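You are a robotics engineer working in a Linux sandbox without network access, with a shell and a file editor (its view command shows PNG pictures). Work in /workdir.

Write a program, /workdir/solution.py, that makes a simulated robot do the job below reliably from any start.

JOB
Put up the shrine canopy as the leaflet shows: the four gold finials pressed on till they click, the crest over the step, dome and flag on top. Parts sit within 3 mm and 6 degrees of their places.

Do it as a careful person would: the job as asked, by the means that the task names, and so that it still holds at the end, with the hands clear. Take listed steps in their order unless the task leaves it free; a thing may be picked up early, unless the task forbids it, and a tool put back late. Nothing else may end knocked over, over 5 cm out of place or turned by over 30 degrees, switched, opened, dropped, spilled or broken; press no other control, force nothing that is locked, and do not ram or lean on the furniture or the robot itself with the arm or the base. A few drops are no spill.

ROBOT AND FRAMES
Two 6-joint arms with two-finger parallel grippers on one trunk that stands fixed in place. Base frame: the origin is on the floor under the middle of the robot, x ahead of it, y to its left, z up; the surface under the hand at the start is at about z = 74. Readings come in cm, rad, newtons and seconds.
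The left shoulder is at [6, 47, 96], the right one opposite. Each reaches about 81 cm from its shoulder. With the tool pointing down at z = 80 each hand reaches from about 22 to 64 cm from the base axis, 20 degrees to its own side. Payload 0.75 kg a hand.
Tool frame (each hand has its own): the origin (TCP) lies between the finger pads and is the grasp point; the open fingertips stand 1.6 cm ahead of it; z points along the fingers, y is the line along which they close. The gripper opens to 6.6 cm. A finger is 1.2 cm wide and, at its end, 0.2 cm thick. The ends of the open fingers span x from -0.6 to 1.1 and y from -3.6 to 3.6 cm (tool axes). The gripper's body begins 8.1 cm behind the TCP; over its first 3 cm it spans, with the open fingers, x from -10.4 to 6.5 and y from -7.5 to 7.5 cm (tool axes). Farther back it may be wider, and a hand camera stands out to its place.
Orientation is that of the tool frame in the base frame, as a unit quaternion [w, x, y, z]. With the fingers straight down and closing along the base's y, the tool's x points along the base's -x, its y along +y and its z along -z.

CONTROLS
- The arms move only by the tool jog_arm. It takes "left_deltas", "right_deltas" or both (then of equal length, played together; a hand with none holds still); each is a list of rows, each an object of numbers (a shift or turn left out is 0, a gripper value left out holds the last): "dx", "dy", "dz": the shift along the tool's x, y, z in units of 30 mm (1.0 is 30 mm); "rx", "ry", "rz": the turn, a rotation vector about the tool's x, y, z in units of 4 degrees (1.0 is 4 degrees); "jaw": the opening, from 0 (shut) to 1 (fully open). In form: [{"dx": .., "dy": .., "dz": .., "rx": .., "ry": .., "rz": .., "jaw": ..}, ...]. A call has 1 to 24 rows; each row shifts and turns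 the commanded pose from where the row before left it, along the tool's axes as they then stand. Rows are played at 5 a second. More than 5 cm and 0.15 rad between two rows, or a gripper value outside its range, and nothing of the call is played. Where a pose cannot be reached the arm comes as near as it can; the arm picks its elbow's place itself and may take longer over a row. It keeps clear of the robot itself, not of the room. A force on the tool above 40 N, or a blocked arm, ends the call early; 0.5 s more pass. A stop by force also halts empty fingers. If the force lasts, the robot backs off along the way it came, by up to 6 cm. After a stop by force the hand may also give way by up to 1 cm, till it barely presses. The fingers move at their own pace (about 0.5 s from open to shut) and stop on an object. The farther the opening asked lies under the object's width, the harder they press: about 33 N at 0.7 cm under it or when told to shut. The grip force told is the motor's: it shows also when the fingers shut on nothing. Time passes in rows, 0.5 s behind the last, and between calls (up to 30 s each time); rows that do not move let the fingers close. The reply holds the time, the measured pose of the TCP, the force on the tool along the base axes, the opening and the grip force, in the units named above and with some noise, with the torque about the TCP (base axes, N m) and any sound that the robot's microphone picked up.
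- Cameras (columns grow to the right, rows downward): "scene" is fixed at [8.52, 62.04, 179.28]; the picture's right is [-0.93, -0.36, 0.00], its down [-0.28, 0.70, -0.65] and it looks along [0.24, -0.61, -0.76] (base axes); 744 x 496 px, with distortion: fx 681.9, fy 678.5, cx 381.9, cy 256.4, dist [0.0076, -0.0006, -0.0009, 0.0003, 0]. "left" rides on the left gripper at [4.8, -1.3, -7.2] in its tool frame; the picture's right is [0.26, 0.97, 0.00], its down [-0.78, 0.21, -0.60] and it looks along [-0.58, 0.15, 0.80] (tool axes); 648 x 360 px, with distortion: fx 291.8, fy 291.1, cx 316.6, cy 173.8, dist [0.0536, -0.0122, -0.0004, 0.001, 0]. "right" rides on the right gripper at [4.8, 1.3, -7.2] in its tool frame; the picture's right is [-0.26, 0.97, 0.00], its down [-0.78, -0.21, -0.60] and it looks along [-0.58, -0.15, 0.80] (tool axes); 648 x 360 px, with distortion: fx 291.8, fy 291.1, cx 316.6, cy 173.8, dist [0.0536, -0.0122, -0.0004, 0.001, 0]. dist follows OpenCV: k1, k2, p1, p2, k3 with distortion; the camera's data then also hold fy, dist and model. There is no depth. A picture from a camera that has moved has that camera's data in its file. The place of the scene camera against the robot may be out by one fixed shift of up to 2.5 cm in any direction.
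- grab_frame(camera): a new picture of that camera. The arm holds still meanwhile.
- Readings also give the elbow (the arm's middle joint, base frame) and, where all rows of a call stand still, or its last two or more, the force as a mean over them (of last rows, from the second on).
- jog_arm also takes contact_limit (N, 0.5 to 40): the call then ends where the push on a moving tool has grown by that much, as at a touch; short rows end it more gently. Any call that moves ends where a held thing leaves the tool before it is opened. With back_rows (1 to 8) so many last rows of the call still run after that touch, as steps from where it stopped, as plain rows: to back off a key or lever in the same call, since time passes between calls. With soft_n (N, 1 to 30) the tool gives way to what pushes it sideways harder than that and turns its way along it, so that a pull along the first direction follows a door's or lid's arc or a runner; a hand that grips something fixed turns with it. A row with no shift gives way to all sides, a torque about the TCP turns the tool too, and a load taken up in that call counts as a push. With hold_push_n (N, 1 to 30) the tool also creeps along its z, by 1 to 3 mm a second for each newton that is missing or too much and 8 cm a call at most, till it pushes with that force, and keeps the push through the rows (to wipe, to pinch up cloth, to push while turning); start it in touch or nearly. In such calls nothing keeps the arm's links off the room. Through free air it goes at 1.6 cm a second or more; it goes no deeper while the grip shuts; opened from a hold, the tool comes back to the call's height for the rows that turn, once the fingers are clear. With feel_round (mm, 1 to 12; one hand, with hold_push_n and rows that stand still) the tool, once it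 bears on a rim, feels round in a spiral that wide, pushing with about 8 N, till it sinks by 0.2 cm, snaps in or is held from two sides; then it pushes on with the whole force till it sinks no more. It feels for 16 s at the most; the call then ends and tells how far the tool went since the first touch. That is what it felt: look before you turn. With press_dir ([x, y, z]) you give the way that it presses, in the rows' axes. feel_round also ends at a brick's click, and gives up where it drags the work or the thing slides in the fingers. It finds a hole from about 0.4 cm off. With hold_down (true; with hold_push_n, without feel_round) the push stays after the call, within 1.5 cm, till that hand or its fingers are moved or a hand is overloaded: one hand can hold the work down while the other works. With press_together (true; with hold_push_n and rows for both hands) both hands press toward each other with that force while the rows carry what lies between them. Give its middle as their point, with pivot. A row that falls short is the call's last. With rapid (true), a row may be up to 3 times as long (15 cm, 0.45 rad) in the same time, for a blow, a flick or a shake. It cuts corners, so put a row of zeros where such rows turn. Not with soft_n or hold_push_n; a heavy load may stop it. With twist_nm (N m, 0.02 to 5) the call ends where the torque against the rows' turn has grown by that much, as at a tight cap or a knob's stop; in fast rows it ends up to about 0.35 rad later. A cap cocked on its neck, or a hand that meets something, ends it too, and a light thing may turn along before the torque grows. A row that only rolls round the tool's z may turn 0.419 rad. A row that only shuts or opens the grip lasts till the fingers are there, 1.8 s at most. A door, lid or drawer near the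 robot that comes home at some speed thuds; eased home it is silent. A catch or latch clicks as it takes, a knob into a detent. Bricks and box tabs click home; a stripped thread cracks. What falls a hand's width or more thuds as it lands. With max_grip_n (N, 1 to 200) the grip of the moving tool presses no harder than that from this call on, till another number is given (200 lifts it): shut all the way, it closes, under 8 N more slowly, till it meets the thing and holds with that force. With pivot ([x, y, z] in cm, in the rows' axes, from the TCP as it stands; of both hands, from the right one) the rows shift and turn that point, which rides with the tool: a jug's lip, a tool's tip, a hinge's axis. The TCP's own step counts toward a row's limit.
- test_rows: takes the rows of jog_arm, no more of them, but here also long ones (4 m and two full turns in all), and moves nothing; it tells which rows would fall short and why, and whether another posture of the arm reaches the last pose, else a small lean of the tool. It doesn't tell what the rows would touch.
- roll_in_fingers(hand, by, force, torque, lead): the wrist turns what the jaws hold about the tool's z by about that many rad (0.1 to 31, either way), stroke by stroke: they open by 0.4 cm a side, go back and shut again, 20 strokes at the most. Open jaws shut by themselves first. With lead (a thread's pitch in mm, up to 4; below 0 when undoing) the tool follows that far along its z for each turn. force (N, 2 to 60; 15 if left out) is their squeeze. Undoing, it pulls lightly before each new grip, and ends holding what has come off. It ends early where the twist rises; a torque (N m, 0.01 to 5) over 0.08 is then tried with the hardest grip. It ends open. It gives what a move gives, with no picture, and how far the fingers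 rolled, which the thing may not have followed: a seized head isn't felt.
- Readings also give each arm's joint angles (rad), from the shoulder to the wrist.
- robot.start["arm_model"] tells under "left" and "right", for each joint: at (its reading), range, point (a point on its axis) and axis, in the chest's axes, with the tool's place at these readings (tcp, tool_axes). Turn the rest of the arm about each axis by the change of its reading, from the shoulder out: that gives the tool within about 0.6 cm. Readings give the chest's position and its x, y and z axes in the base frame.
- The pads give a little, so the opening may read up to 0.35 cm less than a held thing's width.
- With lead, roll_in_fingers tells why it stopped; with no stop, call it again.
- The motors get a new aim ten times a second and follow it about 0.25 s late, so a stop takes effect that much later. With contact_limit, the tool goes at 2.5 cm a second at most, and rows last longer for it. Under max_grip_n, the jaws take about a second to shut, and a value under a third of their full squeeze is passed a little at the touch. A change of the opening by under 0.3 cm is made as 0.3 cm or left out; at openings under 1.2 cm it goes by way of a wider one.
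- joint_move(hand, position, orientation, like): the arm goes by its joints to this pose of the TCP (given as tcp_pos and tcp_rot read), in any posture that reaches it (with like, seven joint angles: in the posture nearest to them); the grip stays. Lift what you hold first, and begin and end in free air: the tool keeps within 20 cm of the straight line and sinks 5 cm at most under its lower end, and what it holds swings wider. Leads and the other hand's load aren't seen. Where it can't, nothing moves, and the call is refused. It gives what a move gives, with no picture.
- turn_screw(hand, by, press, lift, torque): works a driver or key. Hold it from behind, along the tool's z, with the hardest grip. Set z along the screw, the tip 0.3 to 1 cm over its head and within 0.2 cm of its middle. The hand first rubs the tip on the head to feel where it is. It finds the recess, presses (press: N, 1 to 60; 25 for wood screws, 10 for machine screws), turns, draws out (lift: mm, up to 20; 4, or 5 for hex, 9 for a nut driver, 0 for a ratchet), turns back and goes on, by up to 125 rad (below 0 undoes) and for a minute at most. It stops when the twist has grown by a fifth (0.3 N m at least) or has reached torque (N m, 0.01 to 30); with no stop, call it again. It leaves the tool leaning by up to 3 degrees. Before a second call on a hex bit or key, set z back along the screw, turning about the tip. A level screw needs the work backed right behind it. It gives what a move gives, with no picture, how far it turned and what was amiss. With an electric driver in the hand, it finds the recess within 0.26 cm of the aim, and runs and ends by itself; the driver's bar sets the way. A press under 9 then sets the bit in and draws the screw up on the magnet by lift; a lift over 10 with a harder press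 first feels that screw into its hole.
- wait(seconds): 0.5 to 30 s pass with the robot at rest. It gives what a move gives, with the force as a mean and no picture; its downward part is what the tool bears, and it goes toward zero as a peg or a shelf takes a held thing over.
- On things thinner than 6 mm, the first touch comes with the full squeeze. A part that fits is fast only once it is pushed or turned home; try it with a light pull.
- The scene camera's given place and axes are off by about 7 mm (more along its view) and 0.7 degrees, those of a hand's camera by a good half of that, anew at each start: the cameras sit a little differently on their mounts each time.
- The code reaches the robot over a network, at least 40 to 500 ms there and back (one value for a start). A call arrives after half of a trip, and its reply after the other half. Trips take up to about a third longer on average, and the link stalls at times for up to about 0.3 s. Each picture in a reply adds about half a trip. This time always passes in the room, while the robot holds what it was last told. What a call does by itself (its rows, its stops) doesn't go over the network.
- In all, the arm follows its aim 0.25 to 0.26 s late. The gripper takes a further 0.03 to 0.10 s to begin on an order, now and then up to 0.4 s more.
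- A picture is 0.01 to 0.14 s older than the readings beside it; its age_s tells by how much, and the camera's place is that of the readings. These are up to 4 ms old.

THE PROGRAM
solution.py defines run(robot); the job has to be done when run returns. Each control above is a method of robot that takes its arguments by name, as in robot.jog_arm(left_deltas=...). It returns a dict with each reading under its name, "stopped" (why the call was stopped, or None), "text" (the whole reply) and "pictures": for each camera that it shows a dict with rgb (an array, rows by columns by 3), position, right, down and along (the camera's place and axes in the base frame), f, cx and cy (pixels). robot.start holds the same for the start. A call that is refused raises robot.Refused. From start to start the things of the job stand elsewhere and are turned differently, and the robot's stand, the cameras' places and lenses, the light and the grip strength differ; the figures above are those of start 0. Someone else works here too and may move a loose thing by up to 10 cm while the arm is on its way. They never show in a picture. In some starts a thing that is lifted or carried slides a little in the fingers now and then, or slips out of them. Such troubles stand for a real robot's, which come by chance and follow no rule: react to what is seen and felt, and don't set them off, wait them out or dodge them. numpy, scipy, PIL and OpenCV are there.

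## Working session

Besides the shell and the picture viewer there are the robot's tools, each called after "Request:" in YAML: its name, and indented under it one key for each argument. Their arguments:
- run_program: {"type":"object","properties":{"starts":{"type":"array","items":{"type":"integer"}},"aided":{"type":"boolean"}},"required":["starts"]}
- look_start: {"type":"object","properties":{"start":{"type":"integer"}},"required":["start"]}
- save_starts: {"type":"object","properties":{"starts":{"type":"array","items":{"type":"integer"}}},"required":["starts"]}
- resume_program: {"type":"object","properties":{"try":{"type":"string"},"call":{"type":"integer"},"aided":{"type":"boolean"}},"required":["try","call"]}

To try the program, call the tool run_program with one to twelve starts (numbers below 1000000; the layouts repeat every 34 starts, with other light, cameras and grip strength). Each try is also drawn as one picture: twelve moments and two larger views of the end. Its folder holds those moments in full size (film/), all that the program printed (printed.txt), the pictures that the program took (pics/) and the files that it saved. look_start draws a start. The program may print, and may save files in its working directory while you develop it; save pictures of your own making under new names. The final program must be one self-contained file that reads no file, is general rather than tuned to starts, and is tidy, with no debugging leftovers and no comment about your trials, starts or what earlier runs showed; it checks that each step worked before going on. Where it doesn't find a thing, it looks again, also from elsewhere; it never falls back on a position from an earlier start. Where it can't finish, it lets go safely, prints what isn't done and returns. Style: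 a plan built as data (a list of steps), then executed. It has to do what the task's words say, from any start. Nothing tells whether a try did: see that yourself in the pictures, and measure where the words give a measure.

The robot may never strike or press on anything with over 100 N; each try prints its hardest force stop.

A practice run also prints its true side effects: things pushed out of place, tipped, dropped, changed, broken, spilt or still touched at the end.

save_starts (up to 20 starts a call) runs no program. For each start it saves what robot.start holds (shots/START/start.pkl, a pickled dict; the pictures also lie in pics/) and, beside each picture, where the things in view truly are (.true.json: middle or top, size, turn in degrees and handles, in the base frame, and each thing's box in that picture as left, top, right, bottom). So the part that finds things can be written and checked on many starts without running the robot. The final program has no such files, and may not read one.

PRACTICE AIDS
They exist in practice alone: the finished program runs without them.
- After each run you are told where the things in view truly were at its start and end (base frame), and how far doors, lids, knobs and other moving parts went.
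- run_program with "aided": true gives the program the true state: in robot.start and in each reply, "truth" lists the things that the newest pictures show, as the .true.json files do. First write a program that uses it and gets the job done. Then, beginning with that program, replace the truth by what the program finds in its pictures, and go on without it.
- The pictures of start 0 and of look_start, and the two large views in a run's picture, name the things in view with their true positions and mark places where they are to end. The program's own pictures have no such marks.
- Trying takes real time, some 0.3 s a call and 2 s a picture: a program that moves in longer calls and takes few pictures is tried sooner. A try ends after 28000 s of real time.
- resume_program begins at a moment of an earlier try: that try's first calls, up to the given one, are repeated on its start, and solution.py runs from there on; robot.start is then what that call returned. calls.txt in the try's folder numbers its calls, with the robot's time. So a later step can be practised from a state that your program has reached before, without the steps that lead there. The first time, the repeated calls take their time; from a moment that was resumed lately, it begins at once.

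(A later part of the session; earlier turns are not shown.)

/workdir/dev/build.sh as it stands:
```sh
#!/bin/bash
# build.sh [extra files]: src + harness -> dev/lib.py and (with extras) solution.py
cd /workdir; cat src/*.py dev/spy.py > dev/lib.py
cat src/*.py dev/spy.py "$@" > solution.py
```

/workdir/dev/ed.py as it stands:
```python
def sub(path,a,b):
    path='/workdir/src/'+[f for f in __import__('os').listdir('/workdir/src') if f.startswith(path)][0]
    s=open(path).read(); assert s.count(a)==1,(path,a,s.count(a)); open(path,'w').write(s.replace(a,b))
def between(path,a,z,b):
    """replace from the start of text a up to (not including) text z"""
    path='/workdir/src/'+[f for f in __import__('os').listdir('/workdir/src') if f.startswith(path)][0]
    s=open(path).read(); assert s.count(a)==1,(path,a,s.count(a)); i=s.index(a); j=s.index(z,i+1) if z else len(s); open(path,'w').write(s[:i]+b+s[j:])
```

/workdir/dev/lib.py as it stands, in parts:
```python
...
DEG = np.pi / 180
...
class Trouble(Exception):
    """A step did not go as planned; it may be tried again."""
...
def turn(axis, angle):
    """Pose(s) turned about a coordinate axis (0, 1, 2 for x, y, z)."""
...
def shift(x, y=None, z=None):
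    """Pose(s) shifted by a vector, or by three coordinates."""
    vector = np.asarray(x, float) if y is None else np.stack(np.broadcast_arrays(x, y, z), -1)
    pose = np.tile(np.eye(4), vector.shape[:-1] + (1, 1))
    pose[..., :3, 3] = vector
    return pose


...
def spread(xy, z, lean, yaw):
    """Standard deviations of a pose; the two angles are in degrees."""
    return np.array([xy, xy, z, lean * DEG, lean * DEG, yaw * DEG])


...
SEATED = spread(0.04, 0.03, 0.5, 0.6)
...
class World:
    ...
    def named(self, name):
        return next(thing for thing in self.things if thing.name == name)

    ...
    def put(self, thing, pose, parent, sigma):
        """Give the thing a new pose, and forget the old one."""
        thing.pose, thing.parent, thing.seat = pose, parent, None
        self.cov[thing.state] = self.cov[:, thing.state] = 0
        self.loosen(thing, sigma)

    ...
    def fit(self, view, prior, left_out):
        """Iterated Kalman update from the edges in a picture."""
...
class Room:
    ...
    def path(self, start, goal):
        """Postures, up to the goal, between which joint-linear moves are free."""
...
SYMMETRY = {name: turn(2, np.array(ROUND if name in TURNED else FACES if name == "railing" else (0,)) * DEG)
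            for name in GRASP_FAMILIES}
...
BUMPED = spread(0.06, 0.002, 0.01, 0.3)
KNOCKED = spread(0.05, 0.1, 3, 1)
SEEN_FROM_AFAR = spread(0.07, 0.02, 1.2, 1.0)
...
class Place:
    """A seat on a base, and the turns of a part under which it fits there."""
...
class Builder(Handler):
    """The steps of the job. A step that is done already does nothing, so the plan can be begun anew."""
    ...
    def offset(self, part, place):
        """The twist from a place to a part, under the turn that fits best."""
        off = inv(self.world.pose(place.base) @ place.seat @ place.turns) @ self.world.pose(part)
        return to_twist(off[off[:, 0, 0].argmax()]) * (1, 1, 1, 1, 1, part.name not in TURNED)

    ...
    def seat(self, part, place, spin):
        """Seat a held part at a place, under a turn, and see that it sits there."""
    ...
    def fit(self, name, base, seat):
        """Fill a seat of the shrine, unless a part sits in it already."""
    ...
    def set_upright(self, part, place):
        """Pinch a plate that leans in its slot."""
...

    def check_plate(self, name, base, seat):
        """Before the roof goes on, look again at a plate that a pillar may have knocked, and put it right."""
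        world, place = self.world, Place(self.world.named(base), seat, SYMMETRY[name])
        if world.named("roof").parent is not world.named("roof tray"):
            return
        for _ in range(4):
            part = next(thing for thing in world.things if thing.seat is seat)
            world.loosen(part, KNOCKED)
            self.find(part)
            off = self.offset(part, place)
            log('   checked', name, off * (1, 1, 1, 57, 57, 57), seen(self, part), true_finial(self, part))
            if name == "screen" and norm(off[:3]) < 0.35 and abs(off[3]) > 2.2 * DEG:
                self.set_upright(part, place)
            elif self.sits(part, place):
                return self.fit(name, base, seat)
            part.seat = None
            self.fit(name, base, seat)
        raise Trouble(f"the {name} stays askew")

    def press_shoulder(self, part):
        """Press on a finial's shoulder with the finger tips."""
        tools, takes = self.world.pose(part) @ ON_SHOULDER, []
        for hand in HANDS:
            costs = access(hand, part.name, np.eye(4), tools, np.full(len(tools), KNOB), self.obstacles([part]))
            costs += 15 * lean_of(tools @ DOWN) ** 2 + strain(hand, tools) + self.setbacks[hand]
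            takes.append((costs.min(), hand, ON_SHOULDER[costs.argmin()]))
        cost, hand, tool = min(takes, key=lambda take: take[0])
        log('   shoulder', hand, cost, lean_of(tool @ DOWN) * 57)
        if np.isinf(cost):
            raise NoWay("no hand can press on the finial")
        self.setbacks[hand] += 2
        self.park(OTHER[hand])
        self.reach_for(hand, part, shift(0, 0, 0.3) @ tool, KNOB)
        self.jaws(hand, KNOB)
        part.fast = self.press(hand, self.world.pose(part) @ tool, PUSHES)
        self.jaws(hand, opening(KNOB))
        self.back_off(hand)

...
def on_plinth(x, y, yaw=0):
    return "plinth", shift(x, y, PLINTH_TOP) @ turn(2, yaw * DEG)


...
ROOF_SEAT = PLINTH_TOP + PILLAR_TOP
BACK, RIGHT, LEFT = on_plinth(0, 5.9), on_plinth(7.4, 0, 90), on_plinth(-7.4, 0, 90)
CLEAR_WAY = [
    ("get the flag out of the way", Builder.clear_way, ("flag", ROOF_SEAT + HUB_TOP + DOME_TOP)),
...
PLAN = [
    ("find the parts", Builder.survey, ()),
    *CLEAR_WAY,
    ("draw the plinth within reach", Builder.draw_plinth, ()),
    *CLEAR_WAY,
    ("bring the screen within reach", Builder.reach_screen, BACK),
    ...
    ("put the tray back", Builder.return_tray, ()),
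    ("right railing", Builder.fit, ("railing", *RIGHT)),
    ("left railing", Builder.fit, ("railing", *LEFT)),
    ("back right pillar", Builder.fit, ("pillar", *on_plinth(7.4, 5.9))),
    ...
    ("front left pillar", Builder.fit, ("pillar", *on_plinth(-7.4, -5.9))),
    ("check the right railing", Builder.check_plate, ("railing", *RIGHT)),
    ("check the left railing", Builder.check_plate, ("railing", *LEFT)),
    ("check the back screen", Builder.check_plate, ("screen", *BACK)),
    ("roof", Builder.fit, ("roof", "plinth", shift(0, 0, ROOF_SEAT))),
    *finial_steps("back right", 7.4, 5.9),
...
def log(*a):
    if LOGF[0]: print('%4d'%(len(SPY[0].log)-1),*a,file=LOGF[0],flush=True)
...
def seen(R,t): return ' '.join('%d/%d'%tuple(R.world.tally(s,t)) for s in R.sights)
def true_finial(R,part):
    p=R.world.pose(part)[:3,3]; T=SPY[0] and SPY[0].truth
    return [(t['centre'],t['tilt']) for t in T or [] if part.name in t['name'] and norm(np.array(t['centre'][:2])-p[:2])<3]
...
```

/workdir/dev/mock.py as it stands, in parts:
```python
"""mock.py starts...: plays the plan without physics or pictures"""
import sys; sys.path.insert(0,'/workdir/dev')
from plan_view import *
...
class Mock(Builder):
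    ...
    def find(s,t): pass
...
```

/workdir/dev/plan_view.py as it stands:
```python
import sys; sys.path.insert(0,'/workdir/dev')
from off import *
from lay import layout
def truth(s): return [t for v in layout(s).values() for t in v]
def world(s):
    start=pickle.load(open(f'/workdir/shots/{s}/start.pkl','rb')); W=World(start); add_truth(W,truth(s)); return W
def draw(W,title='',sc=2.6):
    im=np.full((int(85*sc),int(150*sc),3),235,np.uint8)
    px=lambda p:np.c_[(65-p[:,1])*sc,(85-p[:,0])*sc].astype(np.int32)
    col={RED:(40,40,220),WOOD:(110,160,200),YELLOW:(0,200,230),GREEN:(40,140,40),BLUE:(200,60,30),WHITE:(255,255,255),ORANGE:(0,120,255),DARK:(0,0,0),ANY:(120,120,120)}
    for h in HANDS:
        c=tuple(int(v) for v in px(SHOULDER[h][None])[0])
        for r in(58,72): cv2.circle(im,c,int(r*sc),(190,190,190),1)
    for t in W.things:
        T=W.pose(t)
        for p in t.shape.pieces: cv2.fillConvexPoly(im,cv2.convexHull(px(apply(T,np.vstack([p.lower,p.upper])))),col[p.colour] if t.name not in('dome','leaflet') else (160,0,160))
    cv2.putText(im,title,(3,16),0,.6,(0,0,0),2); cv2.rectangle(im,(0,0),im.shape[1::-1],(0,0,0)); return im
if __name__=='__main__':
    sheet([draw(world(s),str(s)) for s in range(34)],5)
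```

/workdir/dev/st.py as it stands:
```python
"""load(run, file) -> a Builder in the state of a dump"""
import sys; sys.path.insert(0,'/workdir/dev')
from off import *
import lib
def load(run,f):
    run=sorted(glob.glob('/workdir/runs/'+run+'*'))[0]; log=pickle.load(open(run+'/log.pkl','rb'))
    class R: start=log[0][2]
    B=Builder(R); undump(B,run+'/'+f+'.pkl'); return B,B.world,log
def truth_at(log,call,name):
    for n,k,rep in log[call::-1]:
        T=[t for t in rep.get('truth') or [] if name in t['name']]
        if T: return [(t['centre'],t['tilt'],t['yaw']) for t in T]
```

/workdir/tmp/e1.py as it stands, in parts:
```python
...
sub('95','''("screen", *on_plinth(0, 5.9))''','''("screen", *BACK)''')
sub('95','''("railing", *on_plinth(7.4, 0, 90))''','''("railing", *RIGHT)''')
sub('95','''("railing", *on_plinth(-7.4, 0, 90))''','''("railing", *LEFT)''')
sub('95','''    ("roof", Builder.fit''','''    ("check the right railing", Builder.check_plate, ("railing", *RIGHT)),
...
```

```bash
cd /workdir && cat > tmp/e2.py <<'EOF'
import sys; sys.path.insert(0,'/workdir/dev')
from ed import *
between('90','''    def check_plate(self''','''    def press_shoulder(self''','''    def check_screen(self, base, seat):
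        """Before the roof goes on, see whether a pillar has tipped the screen, and put it right."""
        world, screen = self.world, self.world.named("screen")
        place = Place(world.named(base), seat, SYMMETRY["screen"])
        if world.named("roof").parent is not world.named("roof tray"):
            return
        for _ in range(4):
            world.put(screen, screen.pose, screen.parent, KNOCKED)
            self.find(screen)
            off = self.offset(screen, place)
            log('   checked', off * (1, 1, 1, 57, 57, 57), seen(self, screen), true_finial(self, screen))
            if abs(off[3]) < 2.2 * DEG or norm(off[:3]) > 0.35:
                self.fit("screen", base, seat)
                return
            self.set_upright(screen, place)
        raise Trouble("the screen stays askew")

''')
sub('80','KNOCKED = spread(0.05, 0.1, 3, 1)','KNOCKED = spread(0.06, 0.04, 3, 0.6)')
sub('95','''    ("check the right railing", Builder.check_plate, ("railing", *RIGHT)),
    ("check the left railing", Builder.check_plate, ("railing", *LEFT)),
    ("check the back screen", Builder.check_plate, ("screen", *BACK)),
''','''    ("see that the screen is still upright", Builder.check_screen, BACK),
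''')
sub('95','''BACK, RIGHT, LEFT = on_plinth(0, 5.9), on_plinth(7.4, 0, 90), on_plinth(-7.4, 0, 90)
''','''BACK = on_plinth(0, 5.9)
''')
sub('95','''("railing", *RIGHT)''','''("railing", *on_plinth(7.4, 0, 90))''')
sub('95','''("railing", *LEFT)''','''("railing", *on_plinth(-7.4, 0, 90))''')
EOF
python3 tmp/e2.py && cat > dev/x_tip.py <<'EOF'


# ---- test only: tip the screen on purpose before it is checked
_chk=Builder.check_screen
def _tipped(self, base, seat):
    if not hasattr(self,'tipped'):
        self.tipped=True
        W=self.world; s=W.named('screen'); place=Place(W.named(base),seat,SYMMETRY['screen'])
        sign=1 if self.robot.start['clock']==0 and int(abs(self.robot.start['left_tcp_pos'][0])*100)%2 else -1
        self.set_upright(s, Place(place.base, seat@shift(0,0,-0.7)@turn(0,sign*5*DEG)@shift(0,0,0.7), place.turns))
        log('TIPPED',sign,true_finial(self,s))
        W.put(s,seat,place.base,SEATED); s.seat=seat
    _chk(self,base,seat)
PLAN[[p[1] for p in PLAN].index(_chk)]=("see that the screen is still upright",_tipped,BACK)
EOF
bash dev/build.sh dev/x_tip.py; FAST=1 OMP_NUM_THREADS=1 python3 dev/mock.py 7
```

```text
7 cpu 59 102 doR0 DRAW-pl flR90 DOWN DRAW-pa scL60 > raR16 raL45 > piR30 piR45 piR60 piL30 roR0 fiR0 fiR15 fiR30 fiL30 crR0 doR0 flR105 > > OK
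```

Request:
run_program:
  starts: [38,44,36,37,39,42]
  aided: true

```text
start 38: the program ran to its end; ended at 1347 s after 896 calls; force stops 0; side effects: none; picture: runs/033_start38/film.png
truly, at the start (base frame, cm): canopy plinth middle [55.7, -0.9, 75.4], turned -102.0 degrees; pillar middle [54.2, 36.3, 82.4], turned -77.0 degrees; pillar middle [55.4, 30.9, 82.4], turned -77.0 degrees; pillar middle [56.6, 25.4, 82.4], turned -77.0 degrees; pillar middle [57.8, 19.9, 82.4], turned -77.0 degrees; back screen middle [62.8, 29.7, 80.7], turned -77.0 degrees; side railing middle [47.4, 32.4, 77.2], turned -77.0 degrees; side railing middle [50.0, 20.6, 77.2], turned -77.0 degrees; canopy roof middle [56.0, -33.5, 77.7], turned -95.0 degrees; dome middle [38.8, -6.9, 77.1], turned -20.0 degrees; saffron flag middle [71.5, -15.9, 74.4], turned 82.0 degrees; crest middle [41.0, -39.0, 77.6], turned -95.0 degrees; gold finial middle [40.0, 33.2, 77.7], turned -77.0 degrees; gold finial middle [41.2, 27.7, 77.7], turned -77.0 degrees; gold finial middle [42.5, 22.2, 77.7], turned -77.0 degrees; gold finial middle [43.7, 16.8, 77.7], turned -77.0 degrees
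truly, at the end (base frame, cm): canopy plinth middle [40.0, 0.3, 75.4], turned -89.0 degrees; pillar middle [46.6, 7.7, 83.2], turned -118.0 degrees; pillar middle [35.1, -7.2, 83.2], turned -133.0 degrees; pillar middle [34.8, 7.6, 83.2], turned -131.0 degrees; pillar middle [46.9, -7.1, 83.2], turned -164.0 degrees; back screen middle [46.8, 0.3, 81.5], turned -89.0 degrees; side railing middle [40.9, -7.1, 78.0], turned 1.0 degrees; side railing middle [40.7, 7.7, 78.0], turned -180.0 degrees; canopy roof middle [40.8, 0.2, 90.7], turned -89.0 degrees; dome middle [40.7, 0.2, 94.3], turned -40.0 degrees; saffron flag middle [40.7, -1.2, 99.4], turned -90.0 degrees; crest middle [33.9, 0.0, 91.6], turned -89.0 degrees; gold finial middle [46.9, -7.1, 91.7], turned 46.0 degrees; gold finial middle [34.8, 7.6, 91.7], turned -104.0 degrees; gold finial middle [46.6, 7.7, 91.7], turned -105.0 degrees; gold finial middle [35.1, -7.2, 91.7], turned -43.0 degrees
see that the screen is still upright: no hand can set the screen upright
The shrine canopy is up.

start 44: the program ran to its end; ended at 1066 s after 811 calls; force stops 0; side effects: none; picture: runs/033_start44/film.png
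truly, at the start (base frame, cm): canopy plinth middle [57.5, 1.5, 75.4], turned -102.0 degrees; pillar middle [61.1, 40.4, 82.4], turned -87.0 degrees; pillar middle [61.4, 34.8, 82.4], turned -87.0 degrees; pillar middle [61.7, 29.2, 82.4], turned -87.0 degrees; pillar middle [61.9, 23.6, 82.4], turned -87.0 degrees; back screen middle [68.5, 32.3, 80.7], turned -87.0 degrees; side railing middle [53.8, 37.6, 77.2], turned -87.0 degrees; side railing middle [54.3, 25.6, 77.2], turned -87.0 degrees; canopy roof middle [62.0, -26.5, 77.7], turned -90.0 degrees; dome middle [43.1, -49.2, 77.1], turned -109.0 degrees; saffron flag middle [42.6, 0.5, 74.4], turned -22.0 degrees; crest middle [47.5, -33.1, 77.6], turned -90.0 degrees; gold finial middle [46.7, 39.7, 77.7], turned -87.0 degrees; gold finial middle [46.9, 34.1, 77.7], turned -87.0 degrees; gold finial middle [47.2, 28.5, 77.7], turned -87.0 degrees; gold finial middle [47.4, 22.9, 77.7], turned -87.0 degrees
truly, at the end (base frame, cm): canopy plinth middle [45.6, 0.2, 75.4], turned -88.0 degrees; pillar middle [52.0, 7.9, 83.2], turned -101.0 degrees; pillar middle [40.9, -7.4, 83.2], turned -132.0 degrees; pillar middle [40.3, 7.4, 83.2], turned -118.0 degrees; pillar middle [52.7, -6.9, 83.2], turned 177.0 degrees; back screen middle [52.8, 0.6, 81.5], turned -88.0 degrees; side railing middle [46.7, -7.1, 78.0], turned -178.0 degrees; side railing middle [46.2, 7.6, 78.0], turned -177.0 degrees; canopy roof middle [62.0, -26.5, 77.7], turned -90.0 degrees; dome middle [43.1, -49.2, 77.1], turned -109.0 degrees; saffron flag middle [41.8, 53.7, 74.4], turned -162.0 degrees; crest middle [47.5, -33.1, 77.6], turned -90.0 degrees; gold finial middle [43.7, 40.2, 77.7], turned -86.0 degrees; gold finial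 middle [44.1, 34.6, 77.7], turned -86.0 degrees; gold finial middle [44.5, 29.0, 77.7], turned -86.0 degrees; gold finial middle [45.0, 23.4, 77.7], turned -86.0 degrees
back right pillar: the left arm cannot follow a straight line there
back right pillar: the left arm cannot follow a straight line there
back right pillar: the plinth is not where it was
back right pillar: the pillar does not sit in its place
see that the screen is still upright: no hand can set the screen upright
see that the screen is still upright: no hand can set the screen upright
back screen: no hand can take the screen
back screen: no hand can take the screen
back screen: no hand can take the screen
back screen: no hand can take the screen
back screen: no hand can take the screen
back screen: no hand can take the screen
back screen: no hand can take the screen
back screen: no hand can take the screen
Not done: back screen, put the tray back, right railing, left railing, back right pillar, back left pillar, front right pillar, front left pillar, see that the screen is still upright, roof, back right finial, press the back right finial home, front right finial, press the front right finial home, back left finial, press the back left finial home, front left finial, press the front left finial home, crest, dome, flag, look the shrine over

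start 36: the program ran to its end; ended at 1414 s after 1013 calls; force stops 1, the hardest at 40 N; side effects: none; picture: runs/033_start36/film.png
truly, at the start (base frame, cm): canopy plinth middle [50.5, -2.8, 75.4], turned -93.0 degrees; pillar middle [56.8, 34.5, 82.4], turned -93.0 degrees; pillar middle [56.5, 28.9, 82.4], turned -93.0 degrees; pillar middle [56.3, 23.3, 82.4], turned -93.0 degrees; pillar middle [56.1, 17.7, 82.4], turned -93.0 degrees; back screen middle [63.4, 25.8, 80.7], turned -93.0 degrees; side railing middle [49.2, 32.4, 77.2], turned -93.0 degrees; side railing middle [48.7, 20.4, 77.2], turned -93.0 degrees; canopy roof middle [58.4, -33.2, 77.7], turned -98.0 degrees; dome middle [31.9, -24.7, 76.5], turned -171.0 degrees; saffron flag middle [34.3, -11.2, 74.4], turned -55.0 degrees; crest middle [43.1, -37.6, 77.6], turned -98.0 degrees; gold finial middle [42.3, 35.1, 77.7], turned -93.0 degrees; gold finial middle [42.1, 29.5, 77.7], turned -93.0 degrees; gold finial middle [41.8, 23.9, 77.7], turned -93.0 degrees; gold finial middle [41.6, 18.3, 77.7], turned -93.0 degrees
truly, at the end (base frame, cm): canopy plinth middle [41.3, 0.5, 75.4], turned -90.0 degrees; pillar middle [48.0, 7.8, 83.2], turned -117.0 degrees; pillar middle [36.2, -7.0, 83.2], turned -135.0 degrees; pillar middle [48.1, -7.0, 83.2], turned -43.0 degrees; back screen middle [48.1, 0.5, 81.5], turned -90.0 degrees; side railing middle [42.1, -6.9, 78.0], turned 0.0 degrees; side railing middle [42.1, 7.8, 78.0], turned 180.0 degrees; canopy roof middle [42.1, 0.4, 90.7], turned -90.0 degrees; dome middle [42.1, 0.3, 94.3], turned 160.0 degrees; saffron flag middle [42.1, -1.1, 99.4], turned -89.0 degrees; crest middle [35.3, 0.3,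 91.6], turned -90.0 degrees; gold finial middle [48.1, -7.0, 91.7], turned 15.0 degrees; gold finial middle [48.0, 7.8, 91.7], turned -74.0 degrees; gold finial middle [36.2, -7.0, 91.7], turned -45.0 degrees
back screen: the left arm cannot follow a straight line there
back screen: stopped (left hand): the force on the tool passed its limit at 40 N (the readings are from after the stop); the commanded pose is now the measured one
back right pillar: the pillar is not where it was
see that the screen is still upright: no hand can set the screen upright
dome: the dome is not where it was
The shrine canopy is up.

start 37: the program ran to its end; ended at 1309 s after 985 calls; force stops 1, the hardest at 40 N; side effects: none; picture: runs/033_start37/film.png
truly, at the start (base frame, cm): canopy plinth middle [56.3, -21.6, 75.4], turned -80.0 degrees; pillar middle [55.8, 17.8, 82.4], turned -87.0 degrees; pillar middle [56.0, 12.3, 82.4], turned -87.0 degrees; pillar middle [56.3, 6.7, 82.4], turned -87.0 degrees; pillar middle [56.6, 1.1, 82.4], turned -87.0 degrees; back screen middle [63.2, 9.8, 80.7], turned -87.0 degrees; side railing middle [48.4, 15.1, 77.2], turned -87.0 degrees; side railing middle [49.0, 3.1, 77.2], turned -87.0 degrees; canopy roof middle [57.5, -49.1, 77.7], turned -90.0 degrees; dome middle [35.0, -44.7, 77.1], turned -135.0 degrees; saffron flag middle [39.7, -12.7, 74.4], turned 99.0 degrees; crest middle [43.1, -55.7, 77.6], turned -90.0 degrees; gold finial middle [41.3, 17.1, 77.7], turned -87.0 degrees; gold finial middle [41.6, 11.5, 77.7], turned -87.0 degrees; gold finial middle [41.9, 5.9, 77.7], turned -87.0 degrees; gold finial middle [42.1, 0.3, 77.7], turned -87.0 degrees
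truly, at the end (base frame, cm): canopy plinth middle [40.6, -14.9, 75.4], turned -91.0 degrees; pillar middle [35.7, -7.4, 83.2], turned -121.0 degrees; pillar middle [47.5, -7.5, 83.2], turned -141.0 degrees; pillar middle [35.5, -22.2, 83.2], turned -79.0 degrees; pillar middle [47.4, -22.3, 83.2], turned -16.0 degrees; back screen middle [47.5, -15.0, 81.5], turned -91.0 degrees; side railing middle [41.6, -7.5, 78.0], turned 0.0 degrees; side railing middle [41.5, -22.3, 78.0], turned 179.0 degrees; canopy roof middle [41.5, -14.8, 90.7], turned -91.0 degrees; dome middle [41.6, -14.9, 94.3], turned -89.0 degrees; saffron flag middle [41.5, -16.3, 99.4], turned -93.0 degrees; crest middle [34.8, -14.6, 91.6], turned -91.0 degrees; gold finial middle [47.5, -7.5, 91.7], turned -121.0 degrees; gold finial middle [35.5, -22.2, 91.7], turned 143.0 degrees; gold finial middle [47.4, -22.3, 91.7], turned -75.0 degrees; gold finial middle [35.7, -7.4, 91.7], turned -76.0 degrees
front right pillar: stopped (right hand): the force on the tool passed its limit at 40 N (the readings are from after the stop); the commanded pose is now the measured one
The shrine canopy is up.

start 39: the program ran to its end; ended at 1341 s after 916 calls; force stops 0; side effects: none; picture: runs/033_start39/film.png
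truly, at the start (base frame, cm): canopy plinth middle [46.1, -14.8, 75.4], turned -76.0 degrees; pillar middle [47.5, 23.7, 82.4], turned -88.0 degrees; pillar middle [47.7, 18.1, 82.4], turned -88.0 degrees; pillar middle [47.9, 12.5, 82.4], turned -88.0 degrees; pillar middle [48.1, 6.9, 82.4], turned -88.0 degrees; back screen middle [54.8, 15.6, 80.7], turned -88.0 degrees; side railing middle [40.1, 21.1, 77.2], turned -88.0 degrees; side railing middle [40.5, 9.1, 77.2], turned -88.0 degrees; canopy roof middle [49.2, -43.6, 77.7], turned -84.0 degrees; dome middle [28.8, -15.7, 77.1], turned 20.0 degrees; saffron flag middle [28.2, -49.0, 74.4], turned 50.0 degrees; crest middle [35.5, -51.8, 77.6], turned -84.0 degrees; gold finial middle [33.0, 23.2, 77.7], turned -88.0 degrees; gold finial middle [33.2, 17.6, 77.7], turned -88.0 degrees; gold finial middle [33.4, 12.0, 77.7], turned -88.0 degrees; gold finial middle [33.6, 6.4, 77.7], turned -88.0 degrees
truly, at the end (base frame, cm): canopy plinth middle [31.9, -9.3, 75.4], turned -91.0 degrees; pillar middle [27.2, -1.7, 83.2], turned -120.0 degrees; pillar middle [26.7, -16.5, 83.2], turned 134.0 degrees; pillar middle [38.6, -16.8, 83.2], turned 132.0 degrees; back screen middle [38.8, -9.5, 81.5], turned -91.0 degrees; side railing middle [32.7, -16.7, 78.0], turned 178.0 degrees; canopy roof middle [32.9, -9.2, 90.7], turned -92.0 degrees; dome middle [33.0, -9.2, 94.3], turned 36.0 degrees; saffron flag middle [33.0, -10.6, 99.4], turned -90.0 degrees; crest middle [26.1, -8.9, 91.6], turned -91.0 degrees; gold finial middle [26.7, -16.5, 91.7], turned -123.0 degrees; gold finial middle [38.9, -2.1, 91.7], turned -61.0 degrees; gold finial middle [38.6, -16.8, 91.7], turned -77.0 degrees; gold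 finial middle [27.2, -1.7, 91.7], turned -93.0 degrees; roof board middle [44.2, -44.2, 75.0], turned -84.0 degrees
The shrine canopy is up.

start 42: the program ran to its end; ended at 1478 s after 1108 calls; force stops 0; side effects: none; picture: runs/033_start42/film.png
truly, at the start (base frame, cm): canopy plinth middle [56.0, -8.6, 75.4], turned -88.0 degrees; pillar middle [56.6, 26.7, 82.4], turned -96.0 degrees; pillar middle [56.1, 21.1, 82.4], turned -96.0 degrees; pillar middle [55.5, 15.6, 82.4], turned -96.0 degrees; pillar middle [54.9, 10.0, 82.4], turned -96.0 degrees; back screen middle [62.7, 17.7, 80.7], turned -96.0 degrees; side railing middle [48.9, 25.1, 77.2], turned -96.0 degrees; side railing middle [47.7, 13.1, 77.2], turned -96.0 degrees; canopy roof middle [55.8, -37.9, 77.7], turned -93.0 degrees; dome middle [35.7, -7.8, 77.1], turned -102.0 degrees; saffron flag middle [39.6, -19.6, 74.4], turned 109.0 degrees; crest middle [41.1, -43.9, 77.6], turned -93.0 degrees; gold finial middle [42.2, 28.2, 77.7], turned -96.0 degrees; gold finial middle [41.6, 22.6, 77.7], turned -96.0 degrees; gold finial middle [41.1, 17.0, 77.7], turned -96.0 degrees; gold finial middle [40.5, 11.4, 77.7], turned -96.0 degrees
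truly, at the end (base frame, cm): canopy plinth middle [39.7, -4.5, 75.4], turned -91.0 degrees; pillar middle [34.5, -11.8, 83.2], turned -134.0 degrees; pillar middle [46.3, -12.1, 83.2], turned -150.0 degrees; back screen middle [46.5, -4.6, 81.5], turned -91.0 degrees; side railing middle [40.4, -11.9, 78.0], turned 178.0 degrees; canopy roof middle [40.5, -4.6, 90.7], turned -91.0 degrees; dome middle [40.6, -4.6, 94.3], turned 130.0 degrees; saffron flag middle [40.6, -6.0, 99.4], turned -91.0 degrees; crest middle [33.8, -4.5, 91.6], turned -91.0 degrees; gold finial middle [46.3, -12.1, 91.7], turned 30.0 degrees; gold finial middle [46.6, 2.7, 91.7], turned -91.0 degrees; gold finial middle [34.5, -11.8, 91.7], turned -47.0 degrees; roof board middle [50.8, -37.7, 75.0], turned -93.0 degrees
get the dome out of the way: stopped (right hand): the held thing left the tool; the commanded pose is now the measured one
roof: the roof has moved
The shrine canopy is up.
```

```bash
cd /workdir; python3 dev/sum.py 033; for s in 38 44 36 37 39 42; do echo "# $s"; grep -E "upright|TIPPED|checked" runs/033_start$s/log.txt | cut -c1-200; done
```

```text
## 033_start36 1013 END t 1414.2 cpu 226 bad,flagyaw ([], 1.0)
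    149 the left arm cannot follow a straight line there | fetch take pick lift glide @ back screen
    150 TEXT joint_move stopped (left hand): the force on the tool passed its limit at 40 N (the readings are from after the stop); the commanded pose is now the measured on @ back screen
    150 stopped (left hand): the force on the tool passed its limit at 40 N (the readings are from after the stop); the commanded pose is now the measured one | seat run app @ back screen
    328 the pillar is not where it was | fetch take pick reach_for insist @ back right pillar
    524 no hand can set the screen upright | _tipped set_upright @ see that the screen is still upright
    861 the dome is not where it was | seat run enter measure insist @ dome
## 033_start37 985 END t 1309.0 cpu 212 bad,flagyaw ([], -2.0)
    439 TEXT joint_move stopped (right hand): the force on the tool passed its limit at 40 N (the readings are from after the stop); the commanded pose is now the measured o @ front right pillar
    439 stopped (right hand): the force on the tool passed its limit at 40 N (the readings are from after the stop); the commanded pose is now the measured one | seat run ap @ front right pillar
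## 033_start38 896 END t 1346.7 cpu 200 bad,flagyaw (['crest[ 0.2 -0.2  0. ]', 'flag[ 0.2 -0.2  0. ]'], -1.0)
    482 no hand can set the screen upright | _tipped set_upright @ see that the screen is still upright
## 033_start39 916 END t 1340.7 cpu 198 bad,flagyaw (['crest[-0.3  0.1  0. ]'], 1.0)
## 033_start42 1108 END t 1478.2 cpu 238 bad,flagyaw ([], 0.0)
    110 TEXT joint_move stopped (right hand): the held thing left the tool; the commanded pose is now the measured one @ get the dome out of the way
    110 stopped (right hand): the held thing left the tool; the commanded pose is now the measured one | clear_way bring seat run approach travel swing call @ get the dome out of the way
    647 the roof has moved | fetch take pick reach_for @ roof
## 033_start44 811 END t 1066.2 cpu 177 bad,flagyaw (['finial[-15.8   5.2 -14. ]', 'finial[-15.8  -6.6 -14. ]', 'finial[-30.6   5.2 -14. ]', 'finial[-30.6  -6.6 -14. ]', 'screen[-0.1  0.4  0. ]', 'roof[ 27.3  14.6 -13. ]', 'crest[ 33.3   6.6 -14. ]', 'dome[ 49.3  -5.1 -17.2]', 'flag[-55.   -2.8 -25. ]'], -74.0)
    400 the left arm cannot follow a straight line there | seat run enter glide glide @ back right pillar
    439 the left arm cannot follow a straight line there | seat run enter slide glide @ back right pillar
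    549 the plinth is not where it was | seat run enter measure insist @ back right pillar
    602 the pillar does not sit in its place | seat @ back right pillar
    794 no hand can set the screen upright | _tipped set_upright @ see that the screen is still upright
    808 no hand can set the screen upright | _tipped check_screen set_upright @ see that the screen is still upright
    808 no hand can take the screen | fetch take @ see that the screen is still upright
# 38
 482 == see that the screen is still upright t 738.2 cpu 140
 482    upright left inf
 482 !! TROUBLE no hand can set the screen upright | _tipped set_upright
 492    checked [ 0.06 -0.01 -0.01 -0.92 -0.14  0.1 ] 97/100 [([46.8, 0.3, 81.5], 0)]
# 44
 794 == see that the screen is still upright t 1030.8 cpu 163
 794    upright left inf
 794 !! TROUBLE no hand can set the screen upright | _tipped set_upright
 808    checked [-0.05 -0.02 -0.02 -5.93  0.33  0.17] 84/105 [([52.8, 0.6, 81.5], 5)]
 808    upright left inf
 808 !! TROUBLE no hand can set the screen upright | _tipped check_screen set_upright
# 36
 524 == see that the screen is still upright t 742.6 cpu 146
 524    upright left inf
 524 !! TROUBLE no hand can set the screen upright | _tipped set_upright
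 531    checked [ 0.02 -0.03 -0.02 -0.53  0.03 -0.19] 100/105 [([48.1, 0.5, 81.5], 0)]
# 37
 508 == see that the screen is still upright t 677.4 cpu 122
 508    upright right 0.25709285994357534
 524 TIPPED -1 [([47.8, -15.0, 81.5], 5)]
 530    checked [ 0.03  0.01 -0.05 -5.52  0.16 -0.19] 64/72 [([47.8, -15.0, 81.5], 5)]
 530    upright right 0.040806020757611645
 549    checked [ 0.08 -0.02 -0.01 -0.78 -0.32 -0.33] 75/92 [([47.5, -15.0, 81.5], 0)]
# 39
 506 == see that the screen is still upright t 752.3 cpu 141
 506    upright right 0.09778355275536395
 521 TIPPED -1 [([38.7, -9.5, 81.5], 0)]
 525    checked [ 0.01 -0.02 -0.05 -0.69 -0.02 -0.18] 107/113 [([38.7, -9.5, 81.5], 0)]
# 42
 624 == see that the screen is still upright t 869.5 cpu 168
 624    upright right 0.8660994428425767
 637 TIPPED -1 [([46.5, -4.6, 81.5], 0)]
 642    checked [-0.03 -0.05  0.01 -0.47  0.01  0.07] 116/122 [([46.5, -4.6, 81.5], 0)]
 653    checked [-0.02 -0.05 -0.   -0.7  -0.08  0.02] 111/122 [([46.5, -4.6, 81.5], 0)]
```

```bash
cd /workdir && awk '/== back right pillar/,/== back left pillar/' runs/033_start44/log.txt | cut -c1-220
```

```text
 370 == back right pillar t 499.3 cpu 112
 370 pillar left 109 cost 3.2 45.0 [ 0.   0.  11.8]
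 374       close 5.0 0 [ 0.09 -0.11 -0.11] [-4.2, 3.5, 0.6]
 374       close 2.0 0 [ 0.08 -0.09  2.89] [-4.2, 3.5, 0.6]
 375       close 2.0 1 [-0.04 -0.03 -0.13] [-12.8, 8.1, 2.2]
 376       close 0 0 [-0.01 -0.    1.88] [-12.8, 8.1, 2.2]
 377       close 0 1 [-0.09 -0.07  0.01] [-11.0, 7.5, 2.3]
 380    waiting [ 1.2 -1.2  5. ] [-0.03  0.35]
 390    tip [ 1.31 -1.18  4.77] rot [-0.05 -0.66 -0.05] [-9.5, 10.7, -0.3] 72/81 84/90 0/0 239/269 [([51.1, -6.2, 89.3], 1)]
 393    tip [ 1.04 -1.46  3.77] rot [-7.72 -6.12 -0.67] [-10.4, 14.5, 6.6] 55/65 60/65 0/0 167/264 [([52.3, -6.6, 88.2], 10)]
 399    tip [ 1.02 -1.82  2.56] rot [-14.25 -10.54  -1.17] [13.9, -17.3, 4.2] 36/70 58/61 0/0 162/266 [([53.0, -6.9, 86.8], 17)]
 400 !! TROUBLE the left arm cannot follow a straight line there | fit bring seat run enter glide glide
 403    waiting [1.2 0.  5. ] [-0.05  0.8 ]
 412    tip [ 1.37 -0.24  4.72] rot [-1.32 -0.68  0.03] [-6.0, 12.0, 1.7] 39/64 91/101 0/0 211/270 [([51.7, -7.9, 89.3], 1)]
 415    tip [ 0.47 -0.29  2.32] rot [-1.75 -1.73 -0.32] [1.7, -5.3, 7.2] 43/66 71/86 8/8 158/253 [([52.4, -7.1, 86.9], 2)]
 421    tip [ 0.47 -0.42  2.33] rot [ 0.19 -4.2  -1.99] [4.2, -3.9, 13.2] 35/61 72/85 10/10 154/247 [([52.4, -6.6, 86.9], 4)]
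 424    followed pillar [17 61] [42 62]
 425    tip [ 0.46 -0.41  2.37] rot [-2.12 -1.58  3.85] [-7.7, 17.5, 7.8] 42/62 68/78 8/8 181/229 [([52.4, -7.0, 86.9], 3)]
 431    tip [ 0.49 -0.52  2.42] rot [-0.17 -3.75  2.77] [3.9, -1.7, 14.4] 38/59 76/87 6/9 156/240 [([52.3, -6.5, 86.9], 4)]
 436    tip [ 0.58 -0.46  2.47] rot [ 0.07 -3.64  1.26] [-7.0, 13.7, 7.1] 38/62 72/89 5/8 193/241 [([52.2, -6.6, 86.9], 4)]
 439    tip [ 0.61 -0.36  2.45] rot [-1.81 -1.42  5.44] [-9.3, 17.3, 10.2] 38/55 65/89 6/10 197/248 [([52.3, -7.0, 86.9], 3)]
 439 !! TROUBLE the left arm cannot follow a straight line there | fit bring seat run enter slide glide
 446 REFUSED joint_move it found no way there; nothing moved
 448 REFUSED joint_move it found no way there; nothing moved
 460       close 5.0 0 [0.08 0.07 0.1 ] [-5.8, -4.4, 4.8]
 460       close 2.0 0 [0.06 0.04 3.1 ] [-5.8, -4.4, 4.8]
 461       close 2.0 1 [-0.13 -0.18  0.03] [-8.2, -6.8, 2.9]
 462       close 2.0 2 [ 0.04 -0.09 -0.09] [-8.4, -4.7, 2.6]
 463       close 0 0 [ 0.11 -0.05  1.94] [-8.4, -4.7, 2.6]
 464       close 0 1 [-0.25 -0.09  0.12] [-7.0, -7.1, 3.9]
 465       close 0 2 [-0.07 -0.04 -0.06] [-6.5, -5.2, 0.6]
 476 REFUSED joint_move it found no way there; nothing moved
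 490       close 5.0 0 [-0.01  0.03 -0.01] [-11.7, 3.4, -2.0]
 490       close 2.0 0 [-0.01 -0.    2.99] [-11.7, 3.4, -2.0]
 491       close 2.0 1 [-0.04 -0.02  0.02] [17.6, -5.2, 0.5]
 492       close 0 0 [-0.04 -0.02  1.99] [17.6, -5.2, 0.5]
 493       close 0 1 [-0.04 -0.01  0.11] [17.7, -7.6, 0.3]
 514       close 5.0 0 [0.2  0.16 0.02] [-3.3, -11.3, 2.4]
 514       close 2.0 0 [0.22 0.15 3.02] [-3.3, -11.3, 2.4]
 515       close 2.0 1 [-0.03  0.2   0.14] [-6.6, -14.2, 2.1]
 516       close 2.0 2 [-0.04  0.12  0.02] [-6.7, -14.4, 1.9]
 517       close 0 0 [-0.02  0.13  2.  ] [-6.7, -14.4, 1.9]
 518       close 0 1 [ 0.16  0.29 -0.  ] [-6.4, -15.4, 0.8]
 519       close 0 2 [ 0.19  0.39 -0.02] [-4.3, -8.6, 0.4]
 527    waiting [-1.2  1.2  5. ] [0.1  1.57]
 528 REFUSED joint_move it found no way there; nothing moved
 529 REFUSED joint_move it found no way there; nothing moved
 540    tip [-1.28  1.21  4.62] rot [ 0.25 -0.48  0.14] [-1.3, 0.5, 3.0] 67/98 89/96 46/75 49/122 [([53.7, -8.3, 89.2], 1)]
 543    tip [-0.01  0.11  1.11] rot [ 0.28 -0.1  -0.05] [2.6, 1.4, 3.3] 61/88 73/79 32/60 42/112 [([52.7, -6.9, 85.6], 0)]
 549    tip [-0.   -0.01 -0.66] rot [ 0.95 -0.86  0.31] [-6.9, -4.8, 4.7] 62/94 60/69 41/82 28/103 [([52.8, -6.8, 83.8], 1)]
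 549 !! TROUBLE the plinth is not where it was | fit bring seat run enter measure insist
 551 REFUSED joint_move it found no way there; nothing moved
 560    confirm plinth [True, True]
 563    waiting [-1.2  1.2  5. ] [0.1  1.57]
 566 REFUSED joint_move it found no way there; nothing moved
 575    tip [-1.    1.15  4.83] rot [-0.02 -0.42  0.28] [-6.2, -2.8, 2.3] 70/92 88/92 57/71 61/127 [([53.4, -8.2, 89.4], 0)]
 578    tip [-0.13  0.1   1.09] rot [ 0.07 -0.1  -0.03] [3.4, 1.6, 4.3] 60/94 78/82 34/57 47/120 [([52.7, -7.0, 85.6], 0)]
 584    tip [ 0.61  0.23 -0.55] rot [ 0.86 -0.3  -0.38] [-9.1, -6.4, 5.4] 57/95 67/75 61/86 79/111 [([52.7, -6.8, 84.0], 1)]
 587    tip [ 0.47  0.21 -1.31] rot [ 1.58 -1.22  0.62] [-10.7, -4.9, 6.4] 58/98 47/59 46/94 75/109 [([52.9, -6.8, 83.2], 2)]
 592    seated [ 0.02 -0.44  0.06 -0.09  0.06  0.  ] 104/131 94/105 [([52.7, -6.9, 83.2], 0)]
 602    confirm pillar [True, True]
 602 !! TROUBLE the pillar does not sit in its place | fit bring seat
 602 pillar right 118 cost 14.3 15.0 [ 0.   0.  11.8]
 607       close 5.0 0 [ 0.06  0.07 -0.07] [-4.7, -4.5, 0.8]
 607       close 2.0 0 [0.06 0.08 2.93] [-4.7, -4.5, 0.8]
 608       close 2.0 1 [-0.05  0.01 -0.09] [4.3, 2.1, 5.7]
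 609       close 0 0 [-0.05  0.02  1.91] [4.3, 2.1, 5.7]
 610       close 0 1 [-0.03 -0.04  0.  ] [-8.6, -7.9, 0.9]
 613    waiting [ 1.2 -1.2  5. ] [0.08 1.23]
 620    tip [ 1.31 -1.33  5.1 ] rot [0.07 0.2  0.1 ] [12.6, 10.7, 0.9] 74/99 86/94 65/101 63/142 [([52.0, -8.2, 89.6], 0)]
 623    tip [ 0.08 -0.06  0.97] rot [-0.11  0.06  0.27] [-17.1, -16.2, -3.5] 74/100 53/60 62/99 59/135 [([53.2, -6.8, 85.5], 0)]
 629    tip [-0.02 -0.01  0.05] rot [0.38 0.35 0.34] [-7.0, -4.7, -2.8] 66/98 46/50 62/96 61/127 [([53.2, -6.8, 84.6], 0)]
 632    tip [ 0.02 -0.03  0.02] rot [-0.45 -0.41  0.36] [11.7, 10.8, 10.6] 63/95 40/50 61/92 68/129 [([53.3, -6.7, 84.6], 1)]
 636    tip [0.   0.08 1.2 ] rot [0.01 0.05 0.44] [19.6, 16.9, 1.1] 65/93 49/57 56/96 67/134 [([53.4, -6.8, 85.8], 0)]
 642    tip [-0.07  0.    0.03] rot [-0.24 -0.78  0.19] [9.8, 8.7, 10.8] 61/92 45/50 60/90 66/127 [([53.3, -6.5, 84.6], 1)]
 647    tip [-0.13  0.5   1.98] rot [-0.28 -0.81  2.14] [-0.4, 0.1, -5.6] 56/87 87/93 49/92 83/137 [([53.3, -6.6, 86.6], 1)]
 650    tip [ 0.08 -0.01  1.26] rot [-0.05 -0.14  0.24] [16.2, 13.0, -0.6] 56/84 84/95 54/91 80/129 [([52.8, -6.9, 85.8], 0)]
 656    tip [ 0.08 -0.06 -0.43] rot [-1.4  -1.52  0.46] [-9.0, -8.3, 1.8] 62/91 68/78 56/89 90/135 [([52.9, -6.8, 84.1], 2)]
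 659    tip [-0.03 -0.1  -1.  ] rot [-0.02  0.09  0.38] [16.2, 14.8, -0.6] 47/89 68/79 59/91 79/123 [([52.7, -6.9, 83.7], 0)]
 662    tip [ 0.04 -0.1  -1.39] rot [-0.19  0.04  0.54] [-12.5, -9.7, 3.3] 52/91 71/75 61/91 82/126 [([52.7, -6.9, 83.2], 0)]
 667    seated [-0.02 -0.07  0.01  0.04  0.1   0.  ] 61/84 86/98 [([52.7, -6.9, 83.2], 0)]
 667 == back left pillar t 879.9 cpu 150
```

```bash
cd /workdir && awk '$1>=125 && $1<=175' runs/033_start36/log.txt | cut -c1-200; echo; awk '$1>=320 && $1<=345' runs/033_start36/log.txt | cut -c1-200; echo;  awk '$1>=845 && $1<=890' runs/033_start36/log.txt | cut -c1-200; echo; awk '$1>=425 && $1<=452' runs/033_start37/log.txt | cut -c1-220; cat tmp/g9.py
```

```text
 127    drawn [ 0.38  0.71  0.04 -0.13 -0.19 -1.64] [ 0.06 -0.03  0.05 -0.4  -0.19 -0.4 ] 1.71 40/41 212/215
 130    drawn [ 0.32  0.71  0.04  0.25 -0.07 -1.54] [ 0.08  0.01 -0.08 -0.08  0.36 -0.42] 1.71 30/41 191/199
 135 == get the flag out of the way t 236.5 cpu 85
 135 == get the dome out of the way t 236.5 cpu 86
 135 == bring the screen within reach t 236.5 cpu 86
 135 == back screen t 236.5 cpu 86
 135 screen left 14 cost 4.0 15.0 [-3.4  0.   7.6]
 143       close 5.0 0 [-0.02  0.22 -0.03] [-13.7, 2.3, -0.6]
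 143       close 2.0 0 [-0.05  0.19  2.97] [-13.7, 2.3, -0.6]
 144       close 2.0 1 [ 0.01 -0.03 -0.1 ] [-1.6, -0.5, 3.8]
 145       close 0 0 [ 0.05 -0.05  1.91] [-1.6, -0.5, 3.8]
 146       close 0 1 [ 0.08 -0.11  0.35] [-2.0, 0.6, 2.7]
 147       close 0 2 [-0.26  0.2  -0.75] [13.7, -1.9, 2.1]
 149 !! TROUBLE the left arm cannot follow a straight line there | fit bring fetch take pick lift glide
 149    waiting [0. 0. 3.] [1.6 1.6]
 150 TEXT joint_move stopped (left hand): the force on the tool passed its limit at 40 N (the readings are from after the stop); the commanded pose is now the measured one
 150 !! TROUBLE stopped (left hand): the force on the tool passed its limit at 40 N (the readings are from after the stop); the commanded pose is now the measured one | fit bring seat run approach tra
 150    waiting [0. 0. 3.] [1.6 1.6]
 160    tip [0.03 0.2  3.21] rot [ 0.54 -5.04 -0.26] [13.3, -10.7, -2.6] 15/18 68/72 99/99 78/82 [([48.2, 0.8, 86.5], 5)]
 163    tip [ 0.22 -0.05  0.97] rot [-0.29 -4.78  0.05] [-2.8, 2.8, 2.6] 18/24 68/71 69/71 55/59 [([48.1, 0.6, 84.2], 5)]
 167    tip [ 0.34 -0.01 -0.76] rot [-0.83 -4.85 -0.2 ] [5.3, -4.7, 4.0] 16/16 46/46 53/56 42/42 [([48.2, 0.5, 82.5], 5)]
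 170    tip [ 0.4  -0.01 -1.31] rot [-1.07 -7.59 -0.14] [16.8, -12.8, 5.3] 15/31 44/45 44/52 51/51 [([48.2, 0.7, 82.2], 8)]
 173    tip [ 0.33 -0.02 -1.28] rot [-0.18 -8.09 -0.24] [19.2, -16.6, 4.7] 14/32 41/42 40/49 51/51 [([48.1, 0.9, 82.3], 8)]

 323    confirm railing [True, True]
 323 == back right pillar t 481.8 cpu 120
 323 pillar left 83 cost 2.5 45.0 [ 0.   0.  11.8]
 328 !! TROUBLE the pillar is not where it was | fit bring fetch take pick reach_for insist
 335    confirm parts tray [True, True]
 339    confirm pillar [False, False]

 847    waiting [0. 0. 3.] [1.6 1.6]
 848 REFUSED joint_move it found no way there; nothing moved
 858    tip [ 0.07 -0.04  3.51] rot [ 0.41 -0.05 -0.13] [3.5, -4.4, -0.8] 66/74 42/107 12/12 141/175 [([42.2, 0.3, 98.9], 1)]
 861    tip [-0.09 -0.03  1.4 ] rot [0.1  0.35 0.03] [2.4, -2.2, 4.8] 68/78 29/106 23/33 144/176 [([42.2, 0.3, 96.8], 0)]
 861 !! TROUBLE the dome is not where it was | fit bring seat run enter measure insist
 869    confirm dome [True, True]
 873    waiting [0. 0. 3.] [1.6 1.6]
 883    tip [0.08 0.18 3.02] rot [ 0.12 -0.16  0.2 ] [-4.1, 6.9, -1.8] 67/75 26/115 13/13 151/182 [([42.1, 0.0, 98.3], 0)]
 886    tip [-0.18  0.08  1.16] rot [ 0.28 -0.1   0.1 ] [1.9, -4.1, 5.1] 69/76 27/106 34/36 159/186 [([42.2, 0.1, 96.5], 0)]

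 429       close 5.0 0 [-0.06 -0.21  0.04] [-8.4, -13.9, 2.3]
 429       close 2.0 0 [-0.08 -0.2   3.04] [-8.4, -13.9, 2.3]
 430       close 2.0 1 [-0.27  0.14  0.01] [-13.3, -18.8, 3.4]
 431       close 2.0 2 [ 0.01 -0.08 -0.04] [-13.1, -19.5, 2.8]
 432       close 0 0 [-0.   -0.09  2.02] [-13.1, -19.5, 2.8]
 433       close 0 1 [-0.24  0.2  -0.01] [-14.2, -20.6, 3.0]
 434       close 0 2 [ 0.15  0.07 -0.05] [-13.7, -21.9, 3.0]
 438    waiting [-1.2 -1.2  3. ] [0.32 1.6 ]
 439 TEXT joint_move stopped (right hand): the force on the tool passed its limit at 40 N (the readings are from after the stop); the commanded pose is now the measured one
 439 !! TROUBLE stopped (right hand): the force on the tool passed its limit at 40 N (the readings are from after the stop); the commanded pose is now the measured one | fit bring seat run approach travel swing call
 439    waiting [-1.2 -1.2  3. ] [0.32 1.6 ]
 449    tip [-1.1  -1.3   2.96] rot [ 0.6  -0.13  0.44] [-0.4, -0.9, 3.8] 38/58 102/107 148/179 234/301 [([33.8, -21.9, 87.5], 1)]
 452    tip [ 0.11 -0.03  0.92] rot [0.07 0.08 0.54] [-8.0, -4.5, 2.7] 48/57 95/96 162/188 223/288 [([35.5, -22.3, 85.5], 0)]
import sys; sys.path.insert(0,'/workdir/dev')
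from st import *
run=sorted(glob.glob('/workdir/runs/'+sys.argv[1]+'*'),key=len)[0]; c1=int(sys.argv[2]); h=sys.argv[3]
lg,S,F=snaps(run); s=[s for s in S if s['call']<c1][-1]; W,v=restore_snap(lg,s,F)
def J(rep): return np.delete(rep[h+'_joint angles'],2)+W.errors[h][0]
T0=W.tool(h); held=[t for t in W.things if norm((t.pose-T0)[:3,3])<14 and t.shape.radius<9 and Scene([(t.shape,t.pose)],True).room(np.r_[apply(T0,[(0,0,.8)])[0],0][None])<.2 and W.gap[h]<6]
print('held',[t.name for t in held]); 
calls=[c for c in range(s['call']-1,c1+1) if 'clock' in lg[c][2]]
for a,b in list(zip(calls,calls[1:]))[-2:]:
    ja,jb=J(lg[a][2]),J(lg[b][2])
    for u in np.linspace(0,1,7):
        j=ja+u*(jb-ja); T=forward(h,j); out=[]
        for t in W.things:
            if t in held or t.lost: continue
            sc=Scene([(t.shape,t.pose)],True)
            r=[sc.room(carried(hand_balls(lg[b][2][h+'_finger_gap']),T))]+[sc.room(carried(shape_balls(p.shape),T@inv(T0)@p.pose)) for p in held]
            if min(r)<2: out.append((t.name,np.round(r,1).tolist()))
        print(b,lg[b][0],'%.2f'%u,T[:3,3],out)
```

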